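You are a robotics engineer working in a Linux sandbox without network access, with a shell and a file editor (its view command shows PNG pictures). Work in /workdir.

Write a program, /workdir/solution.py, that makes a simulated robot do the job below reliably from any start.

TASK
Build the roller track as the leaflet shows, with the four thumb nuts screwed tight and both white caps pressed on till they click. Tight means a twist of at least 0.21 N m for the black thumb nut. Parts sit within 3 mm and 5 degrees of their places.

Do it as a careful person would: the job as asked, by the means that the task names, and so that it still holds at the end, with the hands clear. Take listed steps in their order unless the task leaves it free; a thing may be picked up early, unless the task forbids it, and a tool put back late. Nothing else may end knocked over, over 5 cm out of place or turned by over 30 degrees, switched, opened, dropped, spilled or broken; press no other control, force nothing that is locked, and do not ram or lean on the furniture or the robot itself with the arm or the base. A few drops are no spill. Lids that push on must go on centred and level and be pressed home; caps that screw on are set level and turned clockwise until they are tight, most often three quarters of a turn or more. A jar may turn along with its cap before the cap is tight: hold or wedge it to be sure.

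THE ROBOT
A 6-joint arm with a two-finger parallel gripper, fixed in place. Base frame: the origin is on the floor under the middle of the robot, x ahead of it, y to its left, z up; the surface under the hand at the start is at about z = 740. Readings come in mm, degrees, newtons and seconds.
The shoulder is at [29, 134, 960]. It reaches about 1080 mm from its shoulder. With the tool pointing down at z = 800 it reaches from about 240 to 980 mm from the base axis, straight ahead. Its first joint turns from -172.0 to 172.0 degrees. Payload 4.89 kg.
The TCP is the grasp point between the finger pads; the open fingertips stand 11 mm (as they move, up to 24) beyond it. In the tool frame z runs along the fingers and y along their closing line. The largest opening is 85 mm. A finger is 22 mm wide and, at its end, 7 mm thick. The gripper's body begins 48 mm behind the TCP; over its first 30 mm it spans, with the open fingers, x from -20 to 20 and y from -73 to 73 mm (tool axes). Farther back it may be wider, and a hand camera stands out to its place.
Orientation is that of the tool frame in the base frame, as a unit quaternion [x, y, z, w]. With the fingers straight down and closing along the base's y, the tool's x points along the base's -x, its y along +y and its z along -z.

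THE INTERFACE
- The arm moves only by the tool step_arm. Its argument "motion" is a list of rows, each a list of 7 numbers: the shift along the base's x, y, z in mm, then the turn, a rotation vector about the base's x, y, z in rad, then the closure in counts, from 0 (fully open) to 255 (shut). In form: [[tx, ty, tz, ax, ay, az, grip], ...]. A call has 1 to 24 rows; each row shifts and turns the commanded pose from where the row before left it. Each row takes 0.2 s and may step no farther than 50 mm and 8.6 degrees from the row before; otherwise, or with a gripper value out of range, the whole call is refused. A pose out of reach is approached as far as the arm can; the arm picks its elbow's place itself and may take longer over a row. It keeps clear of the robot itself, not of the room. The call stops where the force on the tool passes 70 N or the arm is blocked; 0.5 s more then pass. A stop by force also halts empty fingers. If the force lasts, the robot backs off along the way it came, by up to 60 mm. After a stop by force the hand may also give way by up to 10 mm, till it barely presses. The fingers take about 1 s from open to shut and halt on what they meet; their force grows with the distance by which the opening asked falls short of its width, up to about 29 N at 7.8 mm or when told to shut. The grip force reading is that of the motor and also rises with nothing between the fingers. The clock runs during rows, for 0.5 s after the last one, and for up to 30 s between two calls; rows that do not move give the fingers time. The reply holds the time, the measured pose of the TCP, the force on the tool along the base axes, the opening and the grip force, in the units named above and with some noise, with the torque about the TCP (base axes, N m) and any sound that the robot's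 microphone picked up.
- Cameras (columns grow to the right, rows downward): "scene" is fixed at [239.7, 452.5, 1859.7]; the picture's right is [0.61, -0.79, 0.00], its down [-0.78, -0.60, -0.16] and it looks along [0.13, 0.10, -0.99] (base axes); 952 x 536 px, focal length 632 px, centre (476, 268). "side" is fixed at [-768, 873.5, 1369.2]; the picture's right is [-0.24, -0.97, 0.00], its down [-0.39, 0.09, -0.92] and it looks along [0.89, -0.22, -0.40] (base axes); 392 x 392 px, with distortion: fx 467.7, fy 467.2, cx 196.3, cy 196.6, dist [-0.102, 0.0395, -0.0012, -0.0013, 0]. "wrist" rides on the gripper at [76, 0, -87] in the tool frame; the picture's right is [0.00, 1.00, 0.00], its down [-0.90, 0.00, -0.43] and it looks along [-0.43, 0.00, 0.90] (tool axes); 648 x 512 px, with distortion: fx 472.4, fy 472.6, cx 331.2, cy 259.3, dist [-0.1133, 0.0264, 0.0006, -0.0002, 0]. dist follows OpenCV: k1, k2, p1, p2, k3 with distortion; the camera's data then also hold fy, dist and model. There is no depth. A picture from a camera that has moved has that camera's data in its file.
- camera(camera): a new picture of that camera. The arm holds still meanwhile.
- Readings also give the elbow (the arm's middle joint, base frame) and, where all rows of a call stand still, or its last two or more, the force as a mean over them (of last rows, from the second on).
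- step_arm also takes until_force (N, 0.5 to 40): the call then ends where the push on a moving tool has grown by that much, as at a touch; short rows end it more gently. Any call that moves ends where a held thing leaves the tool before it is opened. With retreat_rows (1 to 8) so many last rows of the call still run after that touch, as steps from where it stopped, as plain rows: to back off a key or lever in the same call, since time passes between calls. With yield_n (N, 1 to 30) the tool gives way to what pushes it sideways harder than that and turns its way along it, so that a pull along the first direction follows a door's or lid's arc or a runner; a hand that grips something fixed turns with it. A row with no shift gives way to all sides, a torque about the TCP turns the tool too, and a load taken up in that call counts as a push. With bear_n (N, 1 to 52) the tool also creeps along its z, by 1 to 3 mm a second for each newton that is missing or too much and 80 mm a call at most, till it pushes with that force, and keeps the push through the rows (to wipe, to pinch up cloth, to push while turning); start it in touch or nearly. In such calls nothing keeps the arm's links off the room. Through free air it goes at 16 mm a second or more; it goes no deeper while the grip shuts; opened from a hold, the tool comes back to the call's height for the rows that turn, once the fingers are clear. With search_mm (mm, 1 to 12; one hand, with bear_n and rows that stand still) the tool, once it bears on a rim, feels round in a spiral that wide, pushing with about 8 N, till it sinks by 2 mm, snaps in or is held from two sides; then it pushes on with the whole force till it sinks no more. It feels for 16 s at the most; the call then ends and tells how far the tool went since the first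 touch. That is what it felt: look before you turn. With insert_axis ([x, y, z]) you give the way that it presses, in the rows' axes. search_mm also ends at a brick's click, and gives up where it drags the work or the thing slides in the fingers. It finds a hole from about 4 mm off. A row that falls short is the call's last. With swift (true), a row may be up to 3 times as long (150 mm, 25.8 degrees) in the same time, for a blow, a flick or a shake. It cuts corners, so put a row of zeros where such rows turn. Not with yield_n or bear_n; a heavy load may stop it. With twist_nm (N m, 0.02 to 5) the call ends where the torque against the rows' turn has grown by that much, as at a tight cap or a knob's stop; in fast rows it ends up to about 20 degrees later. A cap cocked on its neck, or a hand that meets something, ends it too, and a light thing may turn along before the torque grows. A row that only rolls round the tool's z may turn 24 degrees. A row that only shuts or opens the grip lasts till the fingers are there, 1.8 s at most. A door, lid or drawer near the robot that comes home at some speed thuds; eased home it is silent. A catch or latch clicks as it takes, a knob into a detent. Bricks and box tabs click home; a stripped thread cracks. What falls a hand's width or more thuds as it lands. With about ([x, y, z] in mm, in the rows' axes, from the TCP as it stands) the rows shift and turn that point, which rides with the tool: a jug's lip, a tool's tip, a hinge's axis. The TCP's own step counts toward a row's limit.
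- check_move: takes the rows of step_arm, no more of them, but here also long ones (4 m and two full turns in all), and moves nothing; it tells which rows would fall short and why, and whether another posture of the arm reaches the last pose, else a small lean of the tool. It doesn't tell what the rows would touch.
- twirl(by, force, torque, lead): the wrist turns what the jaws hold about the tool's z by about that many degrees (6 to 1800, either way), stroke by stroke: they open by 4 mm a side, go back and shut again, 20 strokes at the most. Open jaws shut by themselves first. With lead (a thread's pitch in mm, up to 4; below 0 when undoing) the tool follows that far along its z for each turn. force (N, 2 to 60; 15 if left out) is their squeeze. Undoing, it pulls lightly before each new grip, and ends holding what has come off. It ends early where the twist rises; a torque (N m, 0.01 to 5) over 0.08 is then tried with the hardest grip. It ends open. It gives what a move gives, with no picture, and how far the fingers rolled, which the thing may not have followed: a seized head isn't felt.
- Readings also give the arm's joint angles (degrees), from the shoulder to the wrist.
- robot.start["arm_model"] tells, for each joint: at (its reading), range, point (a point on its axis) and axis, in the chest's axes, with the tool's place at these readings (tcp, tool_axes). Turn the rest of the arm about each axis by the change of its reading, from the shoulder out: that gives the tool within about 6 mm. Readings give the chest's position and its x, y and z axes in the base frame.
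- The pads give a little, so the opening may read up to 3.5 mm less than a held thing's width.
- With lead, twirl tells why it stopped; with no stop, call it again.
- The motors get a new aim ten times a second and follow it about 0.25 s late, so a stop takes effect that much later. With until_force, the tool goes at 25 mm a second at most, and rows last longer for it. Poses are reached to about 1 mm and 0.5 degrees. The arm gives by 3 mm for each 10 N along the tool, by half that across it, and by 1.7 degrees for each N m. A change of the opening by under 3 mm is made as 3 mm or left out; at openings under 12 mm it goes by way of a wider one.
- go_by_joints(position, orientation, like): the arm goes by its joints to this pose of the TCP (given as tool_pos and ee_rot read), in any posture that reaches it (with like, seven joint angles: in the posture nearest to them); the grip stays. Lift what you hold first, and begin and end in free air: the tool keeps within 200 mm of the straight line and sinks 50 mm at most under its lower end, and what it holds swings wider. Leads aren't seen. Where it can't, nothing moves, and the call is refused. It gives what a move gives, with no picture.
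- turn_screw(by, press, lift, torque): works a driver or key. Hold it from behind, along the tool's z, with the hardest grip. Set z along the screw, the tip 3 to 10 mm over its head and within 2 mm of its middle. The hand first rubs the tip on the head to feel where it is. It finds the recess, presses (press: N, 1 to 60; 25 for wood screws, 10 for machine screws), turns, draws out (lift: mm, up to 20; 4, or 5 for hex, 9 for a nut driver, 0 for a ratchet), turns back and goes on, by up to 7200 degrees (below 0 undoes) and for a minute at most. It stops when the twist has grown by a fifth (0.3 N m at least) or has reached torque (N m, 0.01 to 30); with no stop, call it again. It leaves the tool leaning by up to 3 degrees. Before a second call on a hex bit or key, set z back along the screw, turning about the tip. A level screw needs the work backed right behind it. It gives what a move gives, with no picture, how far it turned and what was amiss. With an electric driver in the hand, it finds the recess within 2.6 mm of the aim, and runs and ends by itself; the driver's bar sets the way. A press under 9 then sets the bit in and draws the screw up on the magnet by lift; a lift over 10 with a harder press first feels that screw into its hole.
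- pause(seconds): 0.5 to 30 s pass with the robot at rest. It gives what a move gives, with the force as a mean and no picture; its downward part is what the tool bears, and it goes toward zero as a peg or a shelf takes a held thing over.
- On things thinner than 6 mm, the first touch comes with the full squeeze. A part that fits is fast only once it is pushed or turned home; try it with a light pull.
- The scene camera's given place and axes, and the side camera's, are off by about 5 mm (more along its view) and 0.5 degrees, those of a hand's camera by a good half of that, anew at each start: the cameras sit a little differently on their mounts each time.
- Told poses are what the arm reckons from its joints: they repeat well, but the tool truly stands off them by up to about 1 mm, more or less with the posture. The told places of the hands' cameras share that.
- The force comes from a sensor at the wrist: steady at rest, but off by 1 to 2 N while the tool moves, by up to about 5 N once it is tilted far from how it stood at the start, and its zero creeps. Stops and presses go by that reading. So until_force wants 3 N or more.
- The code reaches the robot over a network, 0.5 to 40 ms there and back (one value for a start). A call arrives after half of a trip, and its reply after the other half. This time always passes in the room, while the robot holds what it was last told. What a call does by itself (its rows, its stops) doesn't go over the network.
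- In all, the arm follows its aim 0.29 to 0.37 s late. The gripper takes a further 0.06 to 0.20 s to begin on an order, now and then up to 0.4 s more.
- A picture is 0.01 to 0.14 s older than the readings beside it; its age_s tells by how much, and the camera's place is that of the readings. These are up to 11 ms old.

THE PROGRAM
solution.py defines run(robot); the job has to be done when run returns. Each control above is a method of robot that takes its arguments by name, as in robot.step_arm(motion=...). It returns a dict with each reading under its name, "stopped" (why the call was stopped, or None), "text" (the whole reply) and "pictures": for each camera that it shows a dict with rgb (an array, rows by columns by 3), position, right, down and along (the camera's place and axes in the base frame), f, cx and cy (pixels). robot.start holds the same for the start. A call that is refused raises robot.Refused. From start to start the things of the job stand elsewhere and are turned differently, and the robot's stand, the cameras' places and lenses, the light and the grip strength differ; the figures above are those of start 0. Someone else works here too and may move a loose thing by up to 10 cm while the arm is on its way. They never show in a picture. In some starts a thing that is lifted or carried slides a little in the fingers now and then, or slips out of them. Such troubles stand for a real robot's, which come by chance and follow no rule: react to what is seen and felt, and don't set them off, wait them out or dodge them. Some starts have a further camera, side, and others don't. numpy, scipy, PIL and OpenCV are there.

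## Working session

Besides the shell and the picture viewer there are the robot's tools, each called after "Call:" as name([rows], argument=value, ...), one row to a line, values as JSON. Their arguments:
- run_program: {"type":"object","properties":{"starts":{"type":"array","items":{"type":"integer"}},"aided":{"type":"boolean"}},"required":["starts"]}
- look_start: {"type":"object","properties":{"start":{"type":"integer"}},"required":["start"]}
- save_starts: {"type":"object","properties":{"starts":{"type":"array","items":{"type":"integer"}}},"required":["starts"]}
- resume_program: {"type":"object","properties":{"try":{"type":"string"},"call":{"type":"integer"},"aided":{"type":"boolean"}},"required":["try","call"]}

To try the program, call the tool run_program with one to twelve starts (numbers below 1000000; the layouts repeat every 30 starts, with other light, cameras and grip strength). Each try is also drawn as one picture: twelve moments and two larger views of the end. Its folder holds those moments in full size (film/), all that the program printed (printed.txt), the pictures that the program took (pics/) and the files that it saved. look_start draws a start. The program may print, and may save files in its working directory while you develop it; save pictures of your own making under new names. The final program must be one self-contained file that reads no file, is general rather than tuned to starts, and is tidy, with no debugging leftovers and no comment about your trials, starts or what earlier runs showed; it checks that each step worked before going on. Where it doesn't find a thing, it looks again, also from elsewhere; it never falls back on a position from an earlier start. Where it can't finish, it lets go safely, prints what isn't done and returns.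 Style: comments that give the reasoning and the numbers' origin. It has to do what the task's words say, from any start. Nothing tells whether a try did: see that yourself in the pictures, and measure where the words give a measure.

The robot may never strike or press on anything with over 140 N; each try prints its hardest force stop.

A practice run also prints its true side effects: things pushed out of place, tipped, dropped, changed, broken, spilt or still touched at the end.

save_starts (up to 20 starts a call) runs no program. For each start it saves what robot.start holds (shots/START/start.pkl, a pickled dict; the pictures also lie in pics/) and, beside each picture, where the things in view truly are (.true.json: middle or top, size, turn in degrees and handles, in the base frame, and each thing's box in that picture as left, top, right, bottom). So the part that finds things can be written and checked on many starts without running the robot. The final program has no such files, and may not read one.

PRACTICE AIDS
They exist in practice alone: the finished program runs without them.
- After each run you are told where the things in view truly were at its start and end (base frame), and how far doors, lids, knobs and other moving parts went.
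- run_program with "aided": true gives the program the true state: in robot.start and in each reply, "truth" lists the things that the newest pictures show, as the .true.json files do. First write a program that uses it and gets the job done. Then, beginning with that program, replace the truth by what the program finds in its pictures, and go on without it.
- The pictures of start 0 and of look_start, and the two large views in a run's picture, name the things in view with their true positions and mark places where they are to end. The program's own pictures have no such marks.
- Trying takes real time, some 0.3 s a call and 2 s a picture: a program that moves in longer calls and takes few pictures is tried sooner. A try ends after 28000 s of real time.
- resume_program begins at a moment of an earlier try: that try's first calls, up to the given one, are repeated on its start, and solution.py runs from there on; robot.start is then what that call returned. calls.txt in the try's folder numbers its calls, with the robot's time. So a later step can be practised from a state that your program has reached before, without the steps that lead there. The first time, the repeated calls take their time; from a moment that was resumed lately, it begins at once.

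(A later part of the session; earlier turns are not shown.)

```bash
cd /workdir; cat src/p5*.py
```

```text
# ---------------------------------------------------------------------------------------------
# The bench: where things are, and the ways between them
# ---------------------------------------------------------------------------------------------

def find_mat(view):
    """The plate's rough pose from a scene picture: the green mat, with the plate as a gap in it,
    is sought as a pattern on the level of the table."""
    step, span = 5, np.arange(-1300, 1300, 5.0)
    grid = np.dstack([*np.meshgrid(span, span), np.full((len(span),) * 2, PLATE_OVER_FLOOR + MAT_Z)])
    green = sample(view.likeness("green"), view.project(grid))
    around = np.dstack(np.meshgrid(*[np.arange(-520, 521, step)] * 2))

    def match(yaw):
        x, y = np.moveaxis(around @ rotation(Z * yaw)[:2, :2], -1, 0)
        outside = np.maximum(np.abs(x) - MAT_X[1], np.abs(y - np.mean(MAT_Y)) - np.ptp(MAT_Y) / 2)
        pattern = np.select([(np.abs(x) < PLATE[0]) & (np.abs(y) < PLATE[1]), outside < 0, outside < 30], [-1, 1, -1])
        _, best, _, at = cv2.minMaxLoc(cv2.matchTemplate(green, pattern.astype(np.float32), cv2.TM_CCORR))
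        return best / (pattern > 0).sum(), yaw, span[at[0]] + 520, span[at[1]] + 520

    rough = max(map(match, range(0, 360, 6)))[1]
    _, yaw, x, y = max(map(match, range(rough - 4, rough + 5)))
    return Pose((x, y, PLATE_OVER_FLOOR), rotation(Z * yaw))


def calibrate(plate, views, z_spread):
    """Fits the plate's pose and the wrist camera's mount together to the edges of plate and mat.
    Views with different turns of the hand tell the two apart. Also gives the median miss in px."""
    outlines = ((rectangle((-PLATE[0], PLATE[0]), (-PLATE[1], PLATE[1]), 0), -1),
                (rectangle(MAT_X, MAT_Y, MAT_Z), 1))
    mount, moved = Pose(), np.zeros(10)
    for reach in (35, 20, 10, 5, 3, 2, 2):
        matches = []
        for view in views:
            view.set_mount(mount, 15 if reach > 5 else 5)
            for corners, green_inside in outlines:
                points, pixels, normals = along_line(view, plate, corners, 5)
                if reach > 3:
                    image, least = green_inside * view.likeness("green"), 0.12
                else:
                    image, least = view.rgb, 6
                found, _, good = find_edges(view, image, pixels, normals, reach, least)
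                if green_inside < 0:    # where the plate's side shows, its top edge is not the outline
                    outward = np.where(np.abs(points[:, :1]) > PLATE[0] - 0.01, X, Y) * np.sign(points)
                    good &= ((plate.inv()(view.pose.p) - points) * outward).sum(1) < -5
                matches.append((view, points[good], found[good], normals[good]))

        def changed(x):
            return plate.nudged(np.r_[x[:3], 0, 0, x[3]]), mount.nudged(x[4:])

        def residuals(x):
            there, camera = changed(x)
            return np.concatenate([((view.project(there(points), view.told @ camera) - found) * normals).sum(1)
                                   for view, points, found, normals in matches])

        # The mount is off by about 3 mm and 0.3 degrees; the table is level.
        step = solve(residuals, [50, 50, z_spread, 5, 3, 3, 3, 0.3, 0.3, 0.3], max(0.4, reach / 5), moved)
        misses = np.abs(residuals(step))
        (plate, mount), moved = changed(step), moved + step
    for view in views:
        view.set_mount(mount)
    return plate, mount, np.median(misses) if len(misses) > 500 else np.inf


def squared(kind, pose):
    """The same pose with the part's y level if it is round, and its z not downward if it may be either."""
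    x, _, z = pose.R.T
    if kind.axis is X:
        return Pose(pose.p, axes(x, unit(Z - x * x[2])))
    if kind.axis is Z and abs(z[2]) < 0.999:
        return Pose(pose.p, axes(Z, z))
    if kind in (BAR, STOP) and z[2] < -0.7:
        return pose.nudged(np.r_[0, 0, 0, 180 * X])
    return pose


class Part:
    def __init__(self, kind, pose):
        self.kind, self.pose, self.mounted = kind, pose, False
        self.turned = 0                 # degrees that a nut has been screwed on

    def is_same(self, other):
        return self.kind is other.kind and np.linalg.norm(self.pose.p - other.pose.p) < 12


class Bench:
    """What is known of the table, and the arm's ways and looks over it."""

    SAFE = 72                           # over the plate: 8 above the highest thing, a cap on its pin
    LEAFLET = unit(np.array([0, 1, -0.5]))      # it leans back by about 30 degrees, from y = 130 on

    def __init__(self, robot):
        self.robot, self.arm = robot, Arm(robot)
        self.table, self.plate = None, None     # the plate's frame as it lay at first, and as it lies now
        self.mount, self.bias = Pose(), Pose()
        self.parts, self.doubtful, self.stale = [], [], False
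        self.held, self.grasp = None, None      # the part in the hand and its pose in the tool's frame
        self.lost = None                        # a part that fell, with the place under the hand at the time

    # Ways

    def obstacles(self, without=None):
        """(pose, half sizes) of boxes round all that is known, the table and the mat first."""
        return ([(self.table @ pose, half) for pose, half in FURNITURE]
                + [(self.plate @ pose, half) for pose, half in FITTINGS]
                + [(part.pose, part.kind.half) for part in self.parts if part not in (without, self.held)])

    def leaflet_gap(self, points, radii):
        local = self.table.inv()(points)
        gap = ([0, 130, TABLE_Z] - local) @ self.LEAFLET
        return (np.maximum(gap, np.abs(local[:, 0]) - 320) - radii).min()

    def clearance(self, pose, opening, without=None):
        """The least distance from the hand to anything known."""
        points, radii = self.arm.balls(pose, opening)
        near = [solid for solid in self.obstacles(without) if box_distance(pose.p, *solid) < 330]
        return min([self.leaflet_gap(points, radii)] + [(box_distance(points, *b) - radii).min() for b in near])

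    def aloft(self, pose):
        """The nearest pose, turned alike, that is above everything, off the leaflet and in reach."""
        for _ in range(40):
            points, radii = self.arm.balls(pose, self.arm.opening)
            if self.held:
                points = np.vstack([points, (pose @ self.grasp)(self.held.kind.corners)])
                radii = np.append(radii, np.zeros(8))
            over_table = self.table.inv()(points)[:, 1] + radii > MAT_Y[0] - 60
            low = self.table.p[2] + self.SAFE - (points[:, 2] - radii)[over_table].min(initial=np.inf)
            near = 10 - self.leaflet_gap(points, radii)
            far = self.arm.wrist(pose.p, pose.R[:, 2])[2] - self.arm.STRETCH[1]
            if max(low, near, far) < 0.5:
                break
            pose = pose.shifted(max(low, 0) * Z - max(near, 0) * self.table.R[:, 1]
                                + max(far, 0) * level(self.arm.hub - pose.p))
        return pose

    def travel(self, goal):
        """Up, across and down. The last joint's angle changes evenly, so it never winds up."""
        arm = self.arm
        ends = [(pose.p, pose.R[:, 2], arm.roll(pose)) for pose in (arm.aim, goal)]
        (p0, z0, roll0), (p1, z1, roll1) = ends
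        n = int(max(np.linalg.norm(p1 - p0) / 38, np.hypot(roll1 - roll0, angle(z0, z1)) / 7)) + 1
        way = [self.aloft(arm.with_roll(p0 + t * (p1 - p0), unit(z0 + t * (z1 - z0)), roll0 + t * (roll1 - roll0)))
               for t in np.linspace(0, 1, n + 1)]
        arm.move(*way, goal, step=49)

    def fingertip(self, point):
        """The pose of the shut hand, upright if reach allows, whose tips are at a point."""
        out = level(point - self.arm.hub)
        for lean in range(0, 45, 2):
            R = rotation(cross(out, Z) * lean) @ axes(-out, -Z)
            pose = Pose(point - tip_length(0) * R[:, 2], R)
            if self.arm.reaches(pose.shifted(50 * Z)):
                break
        return pose

    # Looks

    def look(self, target, distance, heading=0, slant=25):
        """A wrist picture of a point. heading is the way the camera faces, from straight out; slant
        its angle from the vertical (25 with the tool upright). Where reach falls short, the hand
        leans out; for a steep view it may rather turn round the line of sight, which keeps the view."""
        out = level(target - self.arm.hub)
        facing = rotation(Z * heading) @ out
        upright = rotation(cross(facing, Z) * (slant - 25)) @ axes(-facing, -Z)
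        sight = CAMERA(unit(np.array([0, 0.08, 1])) * distance)     # a little off centre, away from the fingers
        options = itertools.product(range(0, 61, 4), (0, 180, 160, -160) if slant < 10 else (0,))
        for lean, spin in sorted(options, key=lambda option: option[0] + 20 * bool(option[1])):
            R = rotation(cross(out, Z) * lean) @ upright @ rotation(CAMERA.R[:, 2] * spin)
            pose = Pose(target - R @ sight, R)
            if self.arm.reaches(pose):
                break
        if self.arm.closure:            # the jaws open wide only where there is room
            self.arm.move(self.aloft(self.arm.aim))
            self.arm.grip(85)
        self.travel(self.aloft(pose))
        return self.arm.picture(self.mount)

    def overview(self, heading=0):
        """Pictures that cover the mat and the table round it, each spot at least twice."""
        xs = (-480, -330, -170, 0, 170, 330)
        if self.table.inv()(self.arm.at.p)[0] > 0:
            xs = xs[::-1]
        return [self.look(self.table([x, -85, MAT_Z]), 430, heading, 15) for x in xs]

    def close_views(self, kind, pose):
        """Views from several sides. A long part is seen across, so that both its ends are in the
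        picture, and a rail also from behind, as its notches may face either way."""
        if kind.half[0] < 50:
            return [self.look(pose.p, 215, heading) for heading in (-45, 0, 45)]
        along = level(pose.R[:, 0])
        across = bearing(pose.p - self.arm.hub, along) % 180 - 90
        looks = [(-0.35, across, 28), (0.35, across, 5)]
        if kind is RAIL:
            looks.append((0, across - np.copysign(150, across), 35))
        return [self.look(pose.p + shift * kind.half[0] * along, 120 + kind.half[0], heading, slant)
                for shift, heading, slant in looks]

    # The plate

    def find_plate(self):
        """Finds the plate and learns how the camera sits. Gives the pictures that were taken for it."""
        scene = self.robot.start["pictures"]["scene"]
        for _ in range(3):
            self.table = self.plate = find_mat(View(scene))
            views = self.overview()
            for x, y, heading, slant in ((90, -10, -80, 20), (60, 20, -30, 35), (0, -30, 0, 10),
                                         (-60, 20, 30, 35), (-90, -10, 80, 20)):
                views.append(self.look(self.table([x, y, 0]), 260, heading, slant))
            plate, self.mount, miss = calibrate(self.table, views, 5)
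            if miss < 0.6:
                break
            scene = self.robot.camera(camera="scene")["pictures"]["scene"]      # the arm is elsewhere now
        else:
            raise Trouble("the base plate was not found")
        # Pictures mix up the plate's height with the camera's; a light touch on it settles that.
        touch = self.fingertip(plate([0, -50, 0]))
        self.arm.grip(0)
        self.travel(touch.shifted(25 * Z))
        if not self.arm.feel(touch.shifted(-8 * Z), 4):
            raise Trouble("the base plate is not where it was seen")
        self.arm.rest()
        self.table, self.mount, _ = calibrate(plate.shifted((self.arm.at.p - touch.p)[2] * Z), views, 0.01)
        self.plate = self.table
        self.bias = self.plate.inv() @ self.glance()[1]
        return views

    def glance(self):
        """(agreement, pose) of the plate in one picture. It is always the same view of the same
        edges, so its error stays the same too, and changes show to a few tenths of a mm."""
        view = self.look(self.plate.p, 330, bearing(self.plate.p - self.arm.hub, self.plate.R[:, 1]), 30)
        view.hide([self.plate(hull) for hull in TRACK], 3)
        view.hide([part.pose(part.kind.points) for part in self.parts if not part.mounted], 3)
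        return likeliest(BASE, [fit(BASE, self.plate @ self.bias, [view], FLAT, NARROW)], [view])

    def follow_plate(self):
        """The plate lies loose on the mat, so it is looked at again after every step and every mishap."""
        was = self.plate
        for heading in (0, 25, None):
            agreement, seen = self.glance()
            if agreement > 0.6:
                self.plate = seen @ self.bias.inv()
                break
            if heading is None:
                raise Trouble("the base plate is not to be seen")
            views = self.overview(heading)[2:5]
            guesses = [was @ Pose(shift) for shift in box(range(-100, 101, 25), range(-100, 101, 25), [0])]
            self.plate = likeliest(BASE, [fit(BASE, guess, views, FLAT) for guess in guesses], views)[1]
        for part in self.parts:
            if part.mounted:
                part.pose = self.plate @ was.inv() @ part.pose

    # Loose parts

    def ground(self, points):
        """The points moved up or down on to the mat, the plate or the track."""
        local = self.plate.inv()(points)
        local[..., 2] = np.where((np.abs(local[..., :2]) < PLATE).all(-1), 0, MAT_Z)
        for part in self.parts:
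            if part.mounted:            # 10 wider all round, which bridges the gaps between the rollers
                over = (np.abs(part.pose.inv()(points)[..., :2]) < part.kind.half[:2] + 10).all(-1)
                top = part.pose.p[2] + part.kind.half[2] - self.plate.p[2]
                local[..., 2] = np.where(over, np.maximum(local[..., 2], top), local[..., 2])
        return self.plate(local)

    def colour_map(self, kind, views, grid):
        """How much of a kind's colour the views show at each point of a grid, and where none sees it."""
        known = [part.pose(part.kind.points) for part in self.parts if part.mounted and part.kind is kind]
        if kind is NUT:                 # the plate is as black as a nut
            known.append(self.plate(BASE.points))
        liked, seen = np.zeros((2, *grid.shape[:2]), np.float32)
        for view in views:
            likeness = view.likeness(kind.colour) * view.free
            for points in known:
                cv2.fillConvexPoly(likeness, cv2.convexHull(view.project(points).astype(np.int32)), 0)
            pixels = view.project(grid)
            liked += sample(likeness, pixels)
            seen += sample(view.free, pixels)
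        return liked / np.maximum(seen, 1), seen == 0

    def sightings(self, kind, views, near=None):
        """(score, rough pose), best first, where the views show a kind's colour within its footprint
        and not round it. The search covers the table, or 250 mm round the point `near`."""
        step = 2
        low, high = np.array([-760, -420]), np.array([560, 380])
        if near is not None:
            low, high = (self.table.inv()(near)[:2] + side * 250 for side in (-1, 1))
        x, y = np.meshgrid(*(np.arange(a, b, step) for a, b in zip(low, high)))
        middle = self.ground(self.table(np.dstack([x, y, 0 * x]))) + kind.half[2] * Z
        # Of a roller it is the upper side that looks like steel.
        liked, unseen = self.colour_map(kind, views, middle + 9 * Z * (kind is ROLLER))
        length, width = (71, 11) if kind is ROLLER else kind.half[:2]
        span = np.arange(-int(length / step) - 6, int(length / step) + 7) * step
        around = np.dstack(np.meshgrid(span, span))
        scores, yaws = np.zeros((2, *x.shape))
        for yaw in [0] if kind.axis is Z else range(0, 180, 2 if length > 100 else 4):
            local = np.abs(around @ rotation(Z * yaw)[:2, :2])
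            outside = np.linalg.norm(local, axis=-1) - width if kind.axis is Z else (local - [length, width]).max(-1)
            inner, rim = outside < 0, (outside > 5) & (outside < 10)
            score = (cv2.filter2D(liked, -1, inner / inner.sum())
                     - cv2.filter2D(liked + unseen, -1, rim / rim.sum()))
            yaws[score > scores] = yaw
            scores = np.maximum(scores, score)
        scores[(y < MAT_Y[0] - 36) | (x < -660) | ((y > 125) & (np.abs(x) < 320))] = 0     # floor and leaflet
        found = []
        while len(found) < kind.count + 2 and scores.max() > (0.3 if kind.axis is Z else 0.4):
            at = np.unravel_index(scores.argmax(), scores.shape)
            pose = Pose(middle[at], self.table.R @ rotation(Z * yaws[at]))
            found.append((scores[at], pose))
            scores[box_distance(middle, pose, kind.half + 60 * Z) < 7] = 0
        return found

    def missing(self, kind):
        return kind.count - sum(part.kind is kind and part.mounted for part in self.parts)

    def survey(self, views):
        """Finds the loose parts anew. Weak sightings are kept apart, to be looked at if need be."""
        self.parts, self.doubtful, self.stale = [part for part in self.parts if part.mounted], [], False
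        for kind in filter(self.missing, KINDS):
            for rank, (score, pose) in enumerate(self.sightings(kind, views)):
                part = Part(kind, fit(kind, pose, views, (8, 8, 3, 3, 3, 3)))
                (self.parts if rank < self.missing(kind) and score > 0.55 else self.doubtful).append(part)

    def inspect(self, part):
        """Measures a part from close by. Tells whether one was found about where it was thought to be."""
        kind = part.kind
        for _ in range(2):
            views = self.close_views(kind, part.pose)
            found = [pose for _, pose in self.sightings(kind, views, part.pose.p)]
            if not found:
                return False
            rough = min(found, key=lambda pose: np.linalg.norm(pose.p - part.pose.p))
            centred = np.linalg.norm((rough.p - part.pose.p)[:2]) < 25
            part.pose = rough
            if centred:
                break
        agreement, pose = measure(kind, [rough @ Pose(R=lie) for lie in kind.lies], views)
        if kind is RAIL:                # four ways round share one outline, and only the notches tell them apart
            pose = likeliest(kind, [pose @ Pose(R=flip) for flip in both(turns(X, 0, 180), END_FOR_END)], views)[1]
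        part.pose = squared(kind, pose)
        return agreement > 0.55 and pose(kind.points)[:, 2].min() > self.table.p[2] + TABLE_Z - 5

    def on_plate(self, part):
        return (np.abs(self.plate.inv()(part.pose.p)[:2]) < PLATE).all()

    def loose(self, kind):
        """Yields the loose parts of a kind, each freshly measured: first what has fallen or lies in
        the way on the plate, then the nearer ones, which makes room for a hand that leans."""
        if self.stale:
            self.survey(self.overview())
        sure = sorted((part for part in self.parts if not part.mounted),
                      key=lambda part: (not self.on_plate(part), np.linalg.norm(part.pose.p - self.arm.hub)))
        candidates, found, self.lost = [self.lost] * bool(self.lost) + sure + self.doubtful, [], None
        for part in candidates:
            if part.kind is kind and len(found) < self.missing(kind) and not any(map(part.is_same, found)):
                self.parts = [other for other in self.parts if other is not part]
                self.doubtful = [other for other in self.doubtful if other is not part]
                if self.inspect(part) and not any(map(part.is_same, found)):
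                    self.parts = [other for other in self.parts if other.mounted or not part.is_same(other)] + [part]
                    found.append(part)
                    yield part
```

```bash
cd /workdir; cat src/p6*.py
```

```text
# ---------------------------------------------------------------------------------------------
# Taking parts up and putting them down
# ---------------------------------------------------------------------------------------------

def way_out(tool):
    """The direction in which the hand comes and goes: as near to straight up as the pads allow."""
    y = tool.R[:, 1]
    return unit(Z - y * y[2])


def grasps(kind, floors, pitches=None):
    """(cost, the tool's pose in the part's frame) for the ways to hold a part. floors lists, in the
    part's frame, each way that is up while it is held, and how far the pads must keep above its foot."""
    low, high = kind.band
    line = np.linspace(low, high, 15)[:, None] * Z
    pitches = pitches or (range(-180, 180, 5) if kind.axis is Z else range(-40, 41, 10))
    for pitch, side, along in itertools.product(pitches, (1, -1), kind.holds):
        z = rotation(Y * pitch) @ -Z
        if any(angle(-z, up) > STEEPEST for up, _ in floors):
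            continue
        x = cross(side * Y, z)
        middle = -side * along * X
        tip = middle + (low + high) / 2 * Z + ((high - low) / 2 + 1) * z
        for up, gap in floors * 2:
            tip += up * max(0, (kind.points @ up).min() + gap - (tip @ up - 11 * abs(x @ up)))
        covered = (((line + middle - tip) @ z < 0) & (np.abs((line + middle - tip) @ x) < 11)).mean()
        if covered > 0.3:
            cost = 30 * (1 - covered) + 0.5 * abs(along)
            yield cost, Pose(tip - tip_length(kind.width) * z, np.column_stack([x, side * Y, z]))


class Handling(Bench):
    """Goals are lists of (cost, pose) for a part; a grasp is the tool's pose in the part's frame."""

    HOVER = 45

    def __init__(self, robot):
        super().__init__(robot)
        self.failed = []                # poses of the hand in which it did not get hold of a part

    def hand_cost(self, tool, rise):
        """What speaks against this pose of the hand, or None where it or the way to it is out of reach."""
        if tilt(tool, -Z) > STEEPEST or not all(self.arm.reaches(tool.shifted(rise * way))
                                                for way in (0, Z, way_out(tool))):
            return None
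        roll = abs(self.arm.roll(tool))
        tried = sum(np.linalg.norm(tool.p - other.p) < 8 and np.abs(tool.R - other.R).max() < 0.2
                    for other in self.failed)
        return tilt(tool, -Z) + 0.04 * roll + 0.1 * max(0, roll - 120) + 25 * tried

    def room(self, tool, part, margins):
        """The first of the margins by which the jaws can stand wider than the part on their way in."""
        for margin in margins:
            if all(self.clearance(tool.shifted(h * way_out(tool)), part.kind.width + margin, part) > 1.5
                   for h in (0, 12, 30)):
                return margin
        return None

    def best_goal(self, part, grasp, goals, rise):
        """The best of the goals for a part that is held so, with the hand's cost added, or None."""
        options = [(cost, self.hand_cost(goal @ grasp, rise), goal) for cost, goal in goals]
        options = sorted(((cost + more, goal) for cost, more, goal in options if more is not None), key=lambda o: o[0])
        return next((option for option in options[:40] if self.room(option[1] @ grasp, part, (5,))), None)

    def plan(self, part, goals, rise, gap=3, ways=None):
        """The best (part's pose, grasp, margin) that also leads to one of the goals, or None."""
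        up = goals[0][1].R[2]
        options = []
        for spin in part.kind.alike:
            pose = part.pose @ Pose(R=spin)
            for cost, grasp in ways or grasps(part.kind, [(pose.R[2], 3), (up, gap)]):
                more = self.hand_cost(pose @ grasp, self.HOVER)
                if more is not None:
                    options.append((cost + more, angle(-grasp.R[:, 2], up), pose, grasp))
        best, placings = (np.inf, None), {}
        for cost, least, pose, grasp in sorted(options, key=lambda option: option[0] + option[1]):
            if cost + least > best[0]:
                break
            key = tuple(np.round([*grasp.p, *grasp.R[:, 0]], 1))
            if placings.get(key, True) and (margin := self.room(pose @ grasp, part, (16, 11, 7, 4))):
                if key not in placings:
                    placings[key] = self.best_goal(part, grasp, goals, rise)
                if placings[key] and (total := cost + placings[key][0] + 80 / margin) < best[0]:
                    best = total, (pose, grasp, margin)
        return best[1]

    def ease(self, tool, force, way, stages):
        """Comes up to a pose against `way`, by feel and in stages, each of which mends the aim.
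        Tells whether it touched something."""
        for height in stages:
            if self.arm.feel(tool.shifted(height * way), force, 4):
                return True
            self.arm.mend()
        return False

    def rise(self):
        """Goes up by feel, so that nothing is dragged along. Tells whether the hand came free.
        8 N is well over the weight of any part, and less than it takes to lift the plate."""
        return not self.arm.feel(self.aloft(self.arm.aim).shifted(Z), 8, 20)

    def holding(self, kind):
        return -4.5 < self.arm.opening - kind.width < 2      # the pads give by up to 3.5

    def take(self, part, pose, grasp, margin):
        """Grips the part and lifts it."""
        arm, kind, tool = self.arm, part.kind, pose @ grasp
        way = way_out(tool)
        self.travel(tool.shifted(self.HOVER * way))
        view = arm.picture(self.mount)
        if likeliest(kind, [fit(kind, pose, [view], (1,) * 6, NARROW)], [view])[0] < 0.45:
            self.failed.append(tool)
            raise Trouble(f"the {kind.name} is no longer where it was")
        arm.grip(kind.width + margin)
        blocked = self.ease(tool, 6, way, (20, 8, 0))
        if not blocked:
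            arm.grip(0)
        if blocked or not self.holding(kind):
            self.failed.append(tool)
            self.let_go(kind, margin)
            raise Trouble(f"the fingers did not get round the {kind.name}")
        # The pads turn the part square to them and bring it to their middle.
        held = arm.at.inv() @ pose
        held = held.turned(swing(held.R[:, 1], grasp.R[1]), held(grasp.p * [1, 0, 0]))
        part.pose, self.held, self.grasp = pose, part, held.shifted(-held(grasp.p * [1, 0, 0])[1] * Y)
        if not self.rise():
            self.failed.append(tool)
            raise Trouble(f"the {kind.name} is caught on something")

    def check_hold(self):
        """Looks how the part sits in the fingers. It can only slide and turn in the plane of the pads."""
        kind, view = self.held.kind, self.arm.picture(self.mount)
        if self.holding(kind):
            spread = (0.01 if kind is BAR else 8, 0.3, 8, 0.2, 10, 0.1)
            guess = view.tool @ self.grasp
            agreement, pose = likeliest(kind, [fit(kind, guess, [view], spread, r) for r in (NARROW, WIDE)], [view])
            if agreement > 0.3:
                return
        raise Trouble(f"the {kind.name} is not in the fingers as it should be")

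    def release(self, kind, margin):
        if self.held:
            self.held.pose, self.held = self.arm.at @ self.grasp, None
        self.arm.grip(kind.width + margin)

    def let_go(self, kind, margin=7):
        """Opens just enough and withdraws."""
        self.release(kind, margin)
        if self.arm.feel(self.arm.aim.shifted(25 * way_out(self.arm.aim)), 8, 10):
            raise Trouble(f"the fingers did not come off the {kind.name}")

    def bring(self, goals, rise):
        """Carries the held part to `rise` over the best goal and looks at it again.
        Gives that goal, and the tool's pose for it."""
        option = self.best_goal(self.held, self.grasp.inv(), goals, rise)
        if option is None:
            raise Trouble(f"the {self.held.kind.name} can't be brought to its place as it is held")
        goal = option[1]
        self.travel((goal @ self.grasp.inv()).shifted(rise * Z))
        self.check_hold()
        return goal, goal @ self.grasp.inv()

    def spots(self, part, count):
        """Upright poses on the mat, near the part and the robot and with room all round."""
        kind = part.kind
        grid = box(np.arange(-410, 200, 15), np.arange(-205, 100, 15), [MAT_Z + kind.half[2]])
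        places, found = self.table(grid), []
        for yaw in (0,) if kind.axis is Z else (0, 90):
            skin = grid[:, None] + fill(kind.corners, 25) @ rotation(Z * yaw).T
            room = np.min([box_distance(self.table(skin), *solid) for solid in self.obstacles(part)[2:]], (0, 2))
            edge = np.minimum(skin[..., :2] - [MAT_X[0], MAT_Y[0]], [MAT_X[1], MAT_Y[1]] - skin[..., :2]).min((1, 2))
            costs = (0.02 * np.linalg.norm(places - part.pose.p, axis=1) + 0.3 * np.maximum(60 - room, 0)
                     + 0.3 * np.maximum(40 - edge, 0) + 0.03 * np.linalg.norm(places - self.arm.hub, axis=1))
            found += [(cost, Pose(place, self.table.R @ rotation(Z * yaw)))
                      for cost, place, free in zip(costs, places, (room > 15) & (edge > 3)) if free]
        chosen = []
        for cost, pose in sorted(found, key=lambda spot: spot[0]):
            if len(chosen) < count and all(np.linalg.norm(pose.p - other.p) > 40 for _, other in chosen):
                chosen.append((cost, pose))
        return chosen

    def shift(self, part, goals, gap):
        """Sets a part down on one of the goals on the mat, still holding it. Tells whether there was a way."""
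        plan = goals and self.plan(part, goals, 30, gap)
        if plan:
            self.take(part, *plan)
            self.ease(self.bring(goals, 30)[1], 3.5, Z, (12, 3, -2))
        return bool(plan)

    def topple(self, part):
        """Turns a block on to its next face. The pads can't get under it, so it is taken by its top
        5 mm and stood on one edge at 45 degrees. The jaws loosen, and as the hand draws away along
        the arc of the block's upper edge, the upper pad tips it over."""
        kind, (_, y, z) = part.kind, part.pose.R.T
        on_side = abs(y[2]) > abs(z[2])
        up, fall = (np.sign(y[2]) * y, -z) if on_side else (-z, y)
        length, width, height = 2 * kind.half[[0, 2, 1] if on_side else [0, 1, 2]]
        lying = Kind(kind.name, kind.colour, 1, (length, width, height), band=(height / 2 - 4.5, height / 2), lies=[],
                     alike=turns(Z, 0) if on_side and kind is RAIL else END_FOR_END)
        stand_in = Part(lying, Pose(part.pose.p, axes(cross(fall, up), up)))
        roll = rotation(X * -45)        # its top goes towards its +y
        lift = -(lying.corners @ roll[2]).min() - kind.half[2]
        goals = [(cost, spot @ Pose(lift * Z, end @ roll)) for cost, spot in self.spots(part, 12) for end in END_FOR_END]
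        self.parts[self.parts.index(part)] = stand_in
        try:
            if not self.shift(stand_in, goals, -np.inf):
                return False
            self.release(lying, 4)
            ahead, radius = level(stand_in.pose.R[:, 1]), np.hypot(width, height)
            # The upper edge's angles from the vertical, on to 30 degrees past the tipping point.
            arc = np.radians(np.linspace(45 - np.degrees(np.arctan2(width, height)), 30, 6))
            path = np.outer(np.sin(arc), ahead) + np.outer(np.cos(np.minimum(arc, 0)), Z)
            poses = [self.arm.aim.shifted(radius * (point - path[0])) for point in path[1:]]
            self.arm.send(self.arm.rows(poses + [poses[-1].shifted(10 * (ahead + Z))], 4), until_force=10)
            self.let_go(lying, 8)
            return True
        finally:
            self.parts[self.parts.index(stand_in)] = part
            part.pose = stand_in.pose

    def restage(self, part):
        """Brings a part a step nearer to standing upright and handy on the mat, if there is a way. A turn about
        the closing line is limited to some 120 degrees, so one that is upside down goes by way of its side."""
        kind = part.kind
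        if kind.axis is None and tilt(part.pose) > 45:
            return self.topple(part)
        spots = self.spots(part, 3)
        spins = kind.alike if kind.axis is Z else END_FOR_END
        done = self.shift(part, [(cost, spot @ Pose(R=spin)) for cost, spot in spots for spin in spins], 1.5)
        if not done and kind.axis is Z:
            # Its top is to point across or towards the robot, the side from which it is then taken.
            done = self.shift(part, [(cost, spot @ Pose((0, 0, kind.half[0] - kind.half[2]), lie))
                                     for cost, spot in spots
                                     for lie in both(turns(Y, -90), turns(Z, *range(0, 181, 30)))], 1.5)
        if done:
            self.let_go(kind)
        return done

    def fetch(self, kind, goals, rise, ways=None):
        """Finds a loose part and takes it so that it can be brought to one of the goals."""
        headings = [0, 25, -25]
        for _ in range(7):
            awkward = []
            for part in self.loose(kind):
                plan = tilt(part.pose) < (8 if kind.axis is Z else 45) and self.plan(part, goals, rise, 3, ways)
                if plan:
                    self.take(part, *plan)
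                    return part
                awkward.append(part)
                if self.on_plate(part):
                    break
            if not any(map(self.restage, awkward)):
                if not headings:
                    break
                self.survey(self.overview(headings.pop(0)))
        raise Trouble(f"there is no {kind.name} that can be taken")

    def recover(self):
        """After trouble: what is still in the fingers goes back where it lay, unless it is caught,
        and the hand gets clear. Anything may have moved, so all is looked at anew."""
        arm, part = self.arm, self.held
        self.stale = True
        arm.rest()
        if part and not self.holding(part.kind):
            under = arm.at @ self.grasp
            self.lost = Part(part.kind, Pose(self.ground(under.p) + part.kind.half[2] * Z, axes(under.R[:, 0], Z)))
            self.held = None
        elif part:
            if self.rise():
                tool = part.pose @ self.grasp.inv()
                self.travel(tool.shifted(40 * Z))
                self.ease(tool, 4, Z, (12, 0))
            self.let_go(part.kind)
        if not self.rise():
            arm.grip(min(85, arm.opening + 12))
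            if not self.rise():
                raise Trouble("the hand is caught")
        self.follow_plate()
```

```bash
cd /workdir; cat src/p7*.py; cat dev/util.py; cat solution.py; cat L; cat dev/mont.py
```

```text
# ---------------------------------------------------------------------------------------------
# The leaflet's steps
# ---------------------------------------------------------------------------------------------

def seat(x, y, z, yaw=0):
    """A part's place in the plate's frame."""
    return Pose((x, y, z), rotation(Z * yaw))


class Job(Handling):
    """Each kind of part has a way to be put on, which gives the part, and a way to be finished and checked."""

    LEAD = 1.25                         # M8
    RUN_DOWN = 2180                     # degrees: a nut set on its stud has 7.6 mm to go
    TIGHT = 0.21

    def press(self, point, force):
        """Presses down on a point with the shut fingertips. Gives how far above it they ended."""
        arm, tool = self.arm, self.fingertip(point)
        self.travel(self.aloft(tool))
        arm.grip(0)
        if arm.feel(tool.shifted(-4 * Z), 4):
            arm.bear(force)
        left = arm.at.p[2] - tool.p[2]
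        self.rise()
        return left

    def occupant(self, kind, place):
        """The pose of a part of this kind that is seen in its place or on its way into it, or None."""
        views = self.close_views(kind, place)
        heights = (0, 15, 30, 45) if kind.axis is None else (0, 7)
        agreement, pose = measure(kind, [place.shifted(height * Z) for height in heights], views)
        agreement, pose = likeliest(kind, [pose, fit(kind, place, views, FREE, NARROW)], views)
        pose = squared(kind, pose)
        ends = (place.inv() @ pose)(np.outer((1, -1), kind.half * X) * (kind.axis is not Z))
        beside = np.abs(ends[:, :2] - np.outer((1, -1), kind.half[:2] * [kind.axis is not Z, 0])).max()
        return pose if agreement > 0.5 and beside < 3 and tilt(pose) < 20 and -4 < ends[:, 2].min() < 50 else None

    # Rails, guide bars and the end stop go down over two posts; rollers into two notches.

    def put_block(self, kind, place):
        arm = self.arm
        drop = (PIN_TOP if kind is STOP else STUD_TOP) - (self.plate.inv()(place.p)[2] - kind.half[2])
        # Where the upright hand can't reach, the part is leaned towards the robot. Its holes, 1.4
        # wider than the posts, then take only the posts' ends, and it slides the rest of the way.
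        entry = place.shifted(drop * Z)
        goals = [(3 * lean, entry.turned(rotation(self.plate.R[:, 0] * lean), entry(-kind.half[2] * Z)) @ Pose(R=spin))
                 for lean in ([0] if kind is STOP else [0, *range(3, 16)]) for spin in kind.alike]
        part = self.fetch(kind, goals, 15)
        goal, tool = self.bring(goals, 15)
        self.ease(tool, 5, Z, (8, 3))
        if tilt(goal) > 1:
            self.peck(tool)
        else:
            for _ in range(3):          # the search may end where the part has only begun to sink
                arm.bear(10, search=4)
                if not 2 < tool.p[2] - arm.at.p[2] < drop - 2:
                    break
        if tool.p[2] - arm.at.p[2] < 4.5:
            raise Trouble(f"the {kind.name} did not find the posts")
        self.let_go(kind, 10)
        return part

    def peck(self, tool):
        """Tries for the posts with light touches, 1.5 apart as that is how far the holes' chamfers
        reach. A firm push would wedge a leaning part."""
        for offset in sorted(box((0, 1.5, -1.5), (0, 1.5, -1.5, 3, -3), [0]), key=np.linalg.norm):
            over = tool.shifted(self.plate.R @ offset)
            self.arm.move(over.shifted(4 * Z))
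            self.arm.feel(over.shifted(-10 * Z), 3.5, 1.5)
            if tool.p[2] - self.arm.at.p[2] > 4.5:
                return
            self.arm.move(over.shifted(4 * Z))

    def put_roller(self, _, place):
        goals = [(0, place @ Pose(R=spin)) for spin in END_FOR_END]
        part = self.fetch(ROLLER, goals, 35)
        _, tool = self.bring(goals, 35)
        self.ease(tool, 4, Z, (28, 20, -4))
        if self.arm.at.p[2] - tool.p[2] > 2.2:      # its tube or its axle bears on the rail's top
            self.arm.bear(6, search=4)
        if self.arm.at.p[2] - tool.p[2] > 6:        # the notches are 12 deep
            raise Trouble("the roller did not sink into its notches")
        self.let_go(ROLLER)
        return part

    def settle(self, part, place):
        """Sees that a part is down in its place. A block that has stuck is pressed on its higher end."""
        kind = part.kind
        for _ in range(4):
            part.pose = self.occupant(kind, place)
            if part.pose is None:
                part.pose = place
                break
            ends = part.pose(np.outer((1, -1), X * (kind.half[0] - 35)))
            high = ends[ends[:, 2].argmax()]
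            if high[2] - place.p[2] < (4 if kind is ROLLER else 2):
                return
            if kind is ROLLER or self.press(np.r_[high[:2], place.p[2] + kind.half[2]], 12) > high[2] - place.p[2] + 4:
                break
        raise Trouble(f"the {kind.name} is not down in its place")

    # Thumb nuts

    def stroke(self, place):
        """A grasp of a nut, and the yaws through which it can turn it clockwise. The hand stands
        upright where it reaches; else it leans, and swings round the stud like a spanner."""
        options, nut = [], next((part for part in self.parts if part.is_same(Part(NUT, place))), None)
        for pitch in (0, 15, 25, 32):
            for _, grasp in grasps(NUT, [(Z, 3)], [pitch]):
                runs = [[]]
                for yaw in range(360, -360, -8):
                    tool = place @ Pose(R=rotation(Z * yaw)) @ grasp
                    if self.hand_cost(tool, 30) is not None and self.clearance(tool, NUT.width + 9, nut) > 1.5:
                        runs[-1].append(yaw)
                    else:
                        runs.append([])
                options.append((grasp, max(runs, key=len)))
            grasp, yaws = max(options, key=lambda option: len(option[1]))
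            if len(yaws) > 12:
                break
        if len(yaws) < 5:
            raise Trouble("the hand can't turn a nut on this stud")
        return grasp, yaws

    def put_nut(self, _, place):
        grasp, yaws = self.stroke(place)
        goals = [(0, place @ Pose(R=rotation(Z * yaws[0])))]
        part = self.fetch(NUT, goals, 30, [(0, grasp)])
        _, tool = self.bring(goals, 30)
        self.ease(tool, 5, Z, (20, 12))
        self.arm.bear(8, search=3)
        self.release(NUT, 9)            # the stud has centred the nut, so its pose now shows the stud's true axis
        return part

    def screw(self, part, place):
        arm = self.arm
        grasp, yaws = self.stroke(place)
        axis, top = part.pose.p[:2], place.p[2] + self.LEAD * self.RUN_DOWN / 360

        def at(yaw, more=0):
            z = max(place.p[2], top - self.LEAD * (part.turned + more) / 360)
            return Pose([*axis, z], place.R @ rotation(Z * yaw)) @ grasp

        def go_back(yaw):
            arm.grip(NUT.width + 9)
            arm.move(*[at(back) for back in yaws[::-1] if back > yaw or back == yaws[0]])

        if np.linalg.norm(arm.at.p - at(yaws[0]).p) > 10:
            self.travel(at(yaws[0]).shifted(30 * Z))
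            arm.grip(NUT.width + 9)
            if self.ease(at(yaws[0]), 5, Z, (15, 5, 0)):
                raise Trouble("the fingers did not get round the nut on its stud")
        yaw = yaws[0]
        while part.turned < self.RUN_DOWN + 720:
            go_back(yaw)
            arm.grip(0)
            if not self.holding(NUT):
                part.mounted = False
                self.let_go(NUT, 9)
                raise Trouble("the nut is not on its stud")
            near = part.turned + yaws[0] - yaws[-1] > self.RUN_DOWN - 200
            arm.send(arm.rows([at(yaw, yaws[0] - yaw) for yaw in yaws[1:]], 10), twist_nm=0.15 if near else 0.3)
            stiff = bool(arm.stopped)
            yaw = min(range(yaws[-1], yaws[0] + 1), key=lambda yaw: np.linalg.norm(at(yaw).R - arm.at.R))
            part.turned += yaws[0] - yaw
            if not part.mounted and (part.turned > 500 or stiff):
                if not arm.feel(arm.aim.shifted(4 * Z), 4, 1):
                    arm.feel(arm.aim.shifted(-6 * Z), 4, 1)
                    self.let_go(NUT, 9)
                    raise Trouble("the nut has not caught its thread")
                part.mounted = True
            if stiff or part.turned > self.RUN_DOWN + 100:
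                go_back(yaw)
                twist, yaw = self.tighten(at, yaws)
                if twist > self.TIGHT + 0.04:
                    self.let_go(NUT, 9)
                    if part.turned < self.RUN_DOWN - 400:
                        raise Trouble("the nut is stuck above the guide bar")
                    return
                part.turned += yaws[0] - yaw
        self.let_go(NUT, 9)
        raise Trouble("the nut does not get tight")

    def tighten(self, at, yaws):
        """Turns on in small steps till the twist is well over what is asked, or the pads have slid
        over a corner of the nut, which is all that they can give. No stop by torque is used, as the
        hand springs back after one. Gives the greatest twist and the yaw reached, with the jaws open."""
        arm, axis = self.arm, (at(0).p + at(180).p) / 2

        def moment():
            return (arm.torque + cross((arm.at.p - axis) / 1000, arm.force))[2]

        zero = moment()
        arm.grip(0)
        steps, twists = np.arange(yaws[0] - 3, max(yaws[0] - 45, yaws[-1]), -3), []
        for yaw in steps:
            arm.send(arm.rows([at(yaw)], 10) + [np.zeros(6)] * 2)
            twists.append(moment())
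            if twists[-1] - zero > 0.33:
                break
        arm.grip(NUT.width + 9)
        # The sensor's zero changes with the hand's turn, so it is taken before and after.
        return max(twists - np.linspace(zero, moment(), len(twists) + 1)[1:]), yaw

    # Caps

    def put_cap(self, _, place):
        arm = self.arm
        goals = [(0, place @ Pose(R=spin)) for spin in CAP.alike]
        part = self.fetch(CAP, goals, 30)
        _, tool = self.bring(goals, 30)
        self.ease(tool, 5, Z, (20, 12))
        arm.sounds.clear()
        arm.bear(10, search=3)
        if arm.at.p[2] - tool.p[2] > 7.5:
            raise Trouble("the cap did not find its pin")
        self.let_go(CAP)
        return part

    def click(self, part, place):
        """The pads slide at some 13 N and a push fit may want 24, so the fingertips press the cap home."""
        left = self.press(place(CAP.half[2] * Z), 30)
        if abs(left) > 1.5 or not self.arm.sounds:
            raise Trouble("the cap has not clicked home")

    # The whole

    def steps(self):
        """(name, kind, seat) in the leaflet's order. The rails' notches open towards each other."""
        sides = ((1, "far"), (-1, "near"))
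        return ([(f"{name} rail", RAIL, seat(0, side * STUD_Y, 12, 90 + 90 * side)) for side, name in sides]
                + [(f"roller {i + 1}", ROLLER, seat(x, 0, 16, 90)) for i, x in enumerate(NOTCHES)]
                + [(f"{name} guide bar", BAR, seat(0, side * STUD_Y, 32)) for side, name in sides]
                + [(f"thumb nut {i + 1}", NUT, seat(x * STUD_X, y * STUD_Y, 48))
                   for i, (x, y) in enumerate(((-1, -1), (1, -1), (1, 1), (-1, 1)))]
                + [("end stop", STOP, seat(STUD_X, 0, 23, 90))]
                + [(f"{name} cap", CAP, seat(STUD_X, side * PIN_Y, 54.5)) for side, name in sides])

    def mount_part(self, name, kind, where):
        """One step, tried till it has worked. A part that has slipped may have fallen into its
        place, so after trouble that is looked at first."""
        put = {ROLLER: self.put_roller, NUT: self.put_nut, CAP: self.put_cap}.get(kind, self.put_block)
        finish = {NUT: self.screw, CAP: self.click}.get(kind, self.settle)
        part, troubled = None, False
        for _ in range(8):
            try:
                if troubled:
                    self.recover()
                if troubled and not (part and part.mounted):
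                    pose = self.occupant(kind, self.plate @ where)
                    part = pose and Part(kind, pose)
                    if part:
                        self.parts, self.lost = [other for other in self.parts if other.mounted] + [part], None
                part = part or put(kind, self.plate @ where)
                finish(part, self.plate @ where)
                part.pose, part.mounted = self.plate @ where, True
                self.follow_plate()
                return
            except Trouble as trouble:
                print(f"{name}: {trouble}")
                troubled = True
        raise Trouble(f"the {name} could not be fitted")
import pickle,sys,glob,json,time,os
for _f in sorted(glob.glob('/workdir/src/p*.py')): exec(compile(open(_f).read(),_f,'exec'))
np.set_printoptions(suppress=True,precision=2,linewidth=200)
def load(f,opening=85.2,mount=Pose()):
    p,r=pickle.load(open(f,'rb')); return View(p,opening,mount)
def canvas(v,sc=2,g=0.7):
    return cv2.resize((255*(v.rgb[...,::-1]/255)**g).astype(np.uint8),None,fx=sc,fy=sc,interpolation=cv2.INTER_CUBIC)
def dots(im,q,col,sc=2,r=1):
    for x,y in q:
        if abs(x)<2000 and abs(y)<2000: cv2.circle(im,(int(((x+.5)*sc-.5)*16),int(((y+.5)*sc-.5)*16)),r*16,col,-1,cv2.LINE_AA,4)
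def save(f,ims,cols,flip=True):
    ims=[np.ascontiguousarray(i[::-1,::-1]) if flip else i for i in ims]
    while len(ims)%cols: ims.append(ims[0]*0)
    cv2.imwrite(f,np.vstack([np.hstack(ims[i:i+cols]) for i in range(0,len(ims),cols)]))
def truth(s): return json.load(open(f'/workdir/shots/{s%30}/pics/000_scene.true.json'))['things']
def overlay(v,kind,pose,size=400,half=None,at=None,lines=True):
    q=v.project(pose(kind.points)); c=(q.max(0)+q.min(0))/2 if at is None else v.project(pose(at)); h=half or np.ptp(q,axis=0).max()/2+12
    sc=size/(2*h); M=np.array([[sc,0,size/2-sc*c[0]],[0,sc,size/2-sc*c[1]]])
    im=(255*(v.rgb[...,::-1]/255)**0.6); im=(im*(0.6+0.4*v.free[...,None])).astype(np.uint8); im=cv2.warpAffine(im,M,(size,size),flags=cv2.INTER_CUBIC)
    if lines:
      for sort,P,px,n,f,seen,good in match_lines(v,kind,pose,3):
        dots(im,px@M[:,:2].T+M[:,2],(0,0,255) if sort!='crease' else (255,0,255),1)
    return im
def pic(run,n,opening=85.2,mount=Pose()):
    f=sorted(glob.glob(f'/workdir/runs/{run}/pics/*_wrist.json'))[1+shots(run).index(n)][:-5]; p=json.load(open(f+'.json')); p['rgb']=cv2.imread(f+'.png')[...,::-1]; return View(p,opening,mount)
def cp(run,name): return pickle.load(open(f'/workdir/runs/{run}/cp_{name}.pk','rb'))
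def run_of(s): return f'{18+s//10:03d}_start{s}'
def shots(run): return [int(l.split()[0]) for l in open(f'/workdir/runs/{run}/calls.txt') if 'camera' in l]
import sys; sys.path.insert(0,'/workdir/dev')
from harness import *
def run(robot):
    job=begin(robot)
    job.survey(job.find_plate()); checkpoint(job,'survey')
    for part in list(job.parts):
        if part.kind is ROLLER and abs(job.plate.inv()(part.pose.p)[1]+55)<100: continue
        p0=part.pose; n0=STATE['n']
        ok=job.inspect(part)
        log('INSPECT',part.kind.name,ok,n0,STATE['n'],ploc(part.pose))
        if not ok: print('bad',part.kind.name)
    checkpoint(job,'all')
    print([sum(p.kind is k for p in job.parts) for k in KINDS])
#!/bin/bash
# latest run's log for a start
d=$(ls -d /workdir/runs/*_start${1:-*} | tail -1); echo $d >&2; cat $d/log.txt
import sys,pickle,cv2,numpy as np
# mont.py out cols scale files...
out,cols,sc=sys.argv[1],int(sys.argv[2]),float(sys.argv[3]); ims=[]
for f in sys.argv[4:]:
    im=pickle.load(open(f,'rb'))[0]['rgb'][...,::-1] if f.endswith('.pkl') else cv2.imread(f)
    if im.shape[:2]==(512,648): im=im[::-1,::-1]
    im=cv2.resize(np.ascontiguousarray(im),None,fx=sc,fy=sc,interpolation=cv2.INTER_CUBIC if sc>1 else cv2.INTER_AREA)
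    if ims and im.shape!=ims[0].shape: im=cv2.resize(im,ims[0].shape[1::-1])
    cv2.putText(im,f.split('/')[-1],(5,20),0,0.6,(0,0,255),2); ims.append(im)
while len(ims)%cols: ims.append(ims[0]*0)
cv2.imwrite(out,np.vstack([np.hstack(ims[i:i+cols]) for i in range(0,len(ims),cols)]))
```

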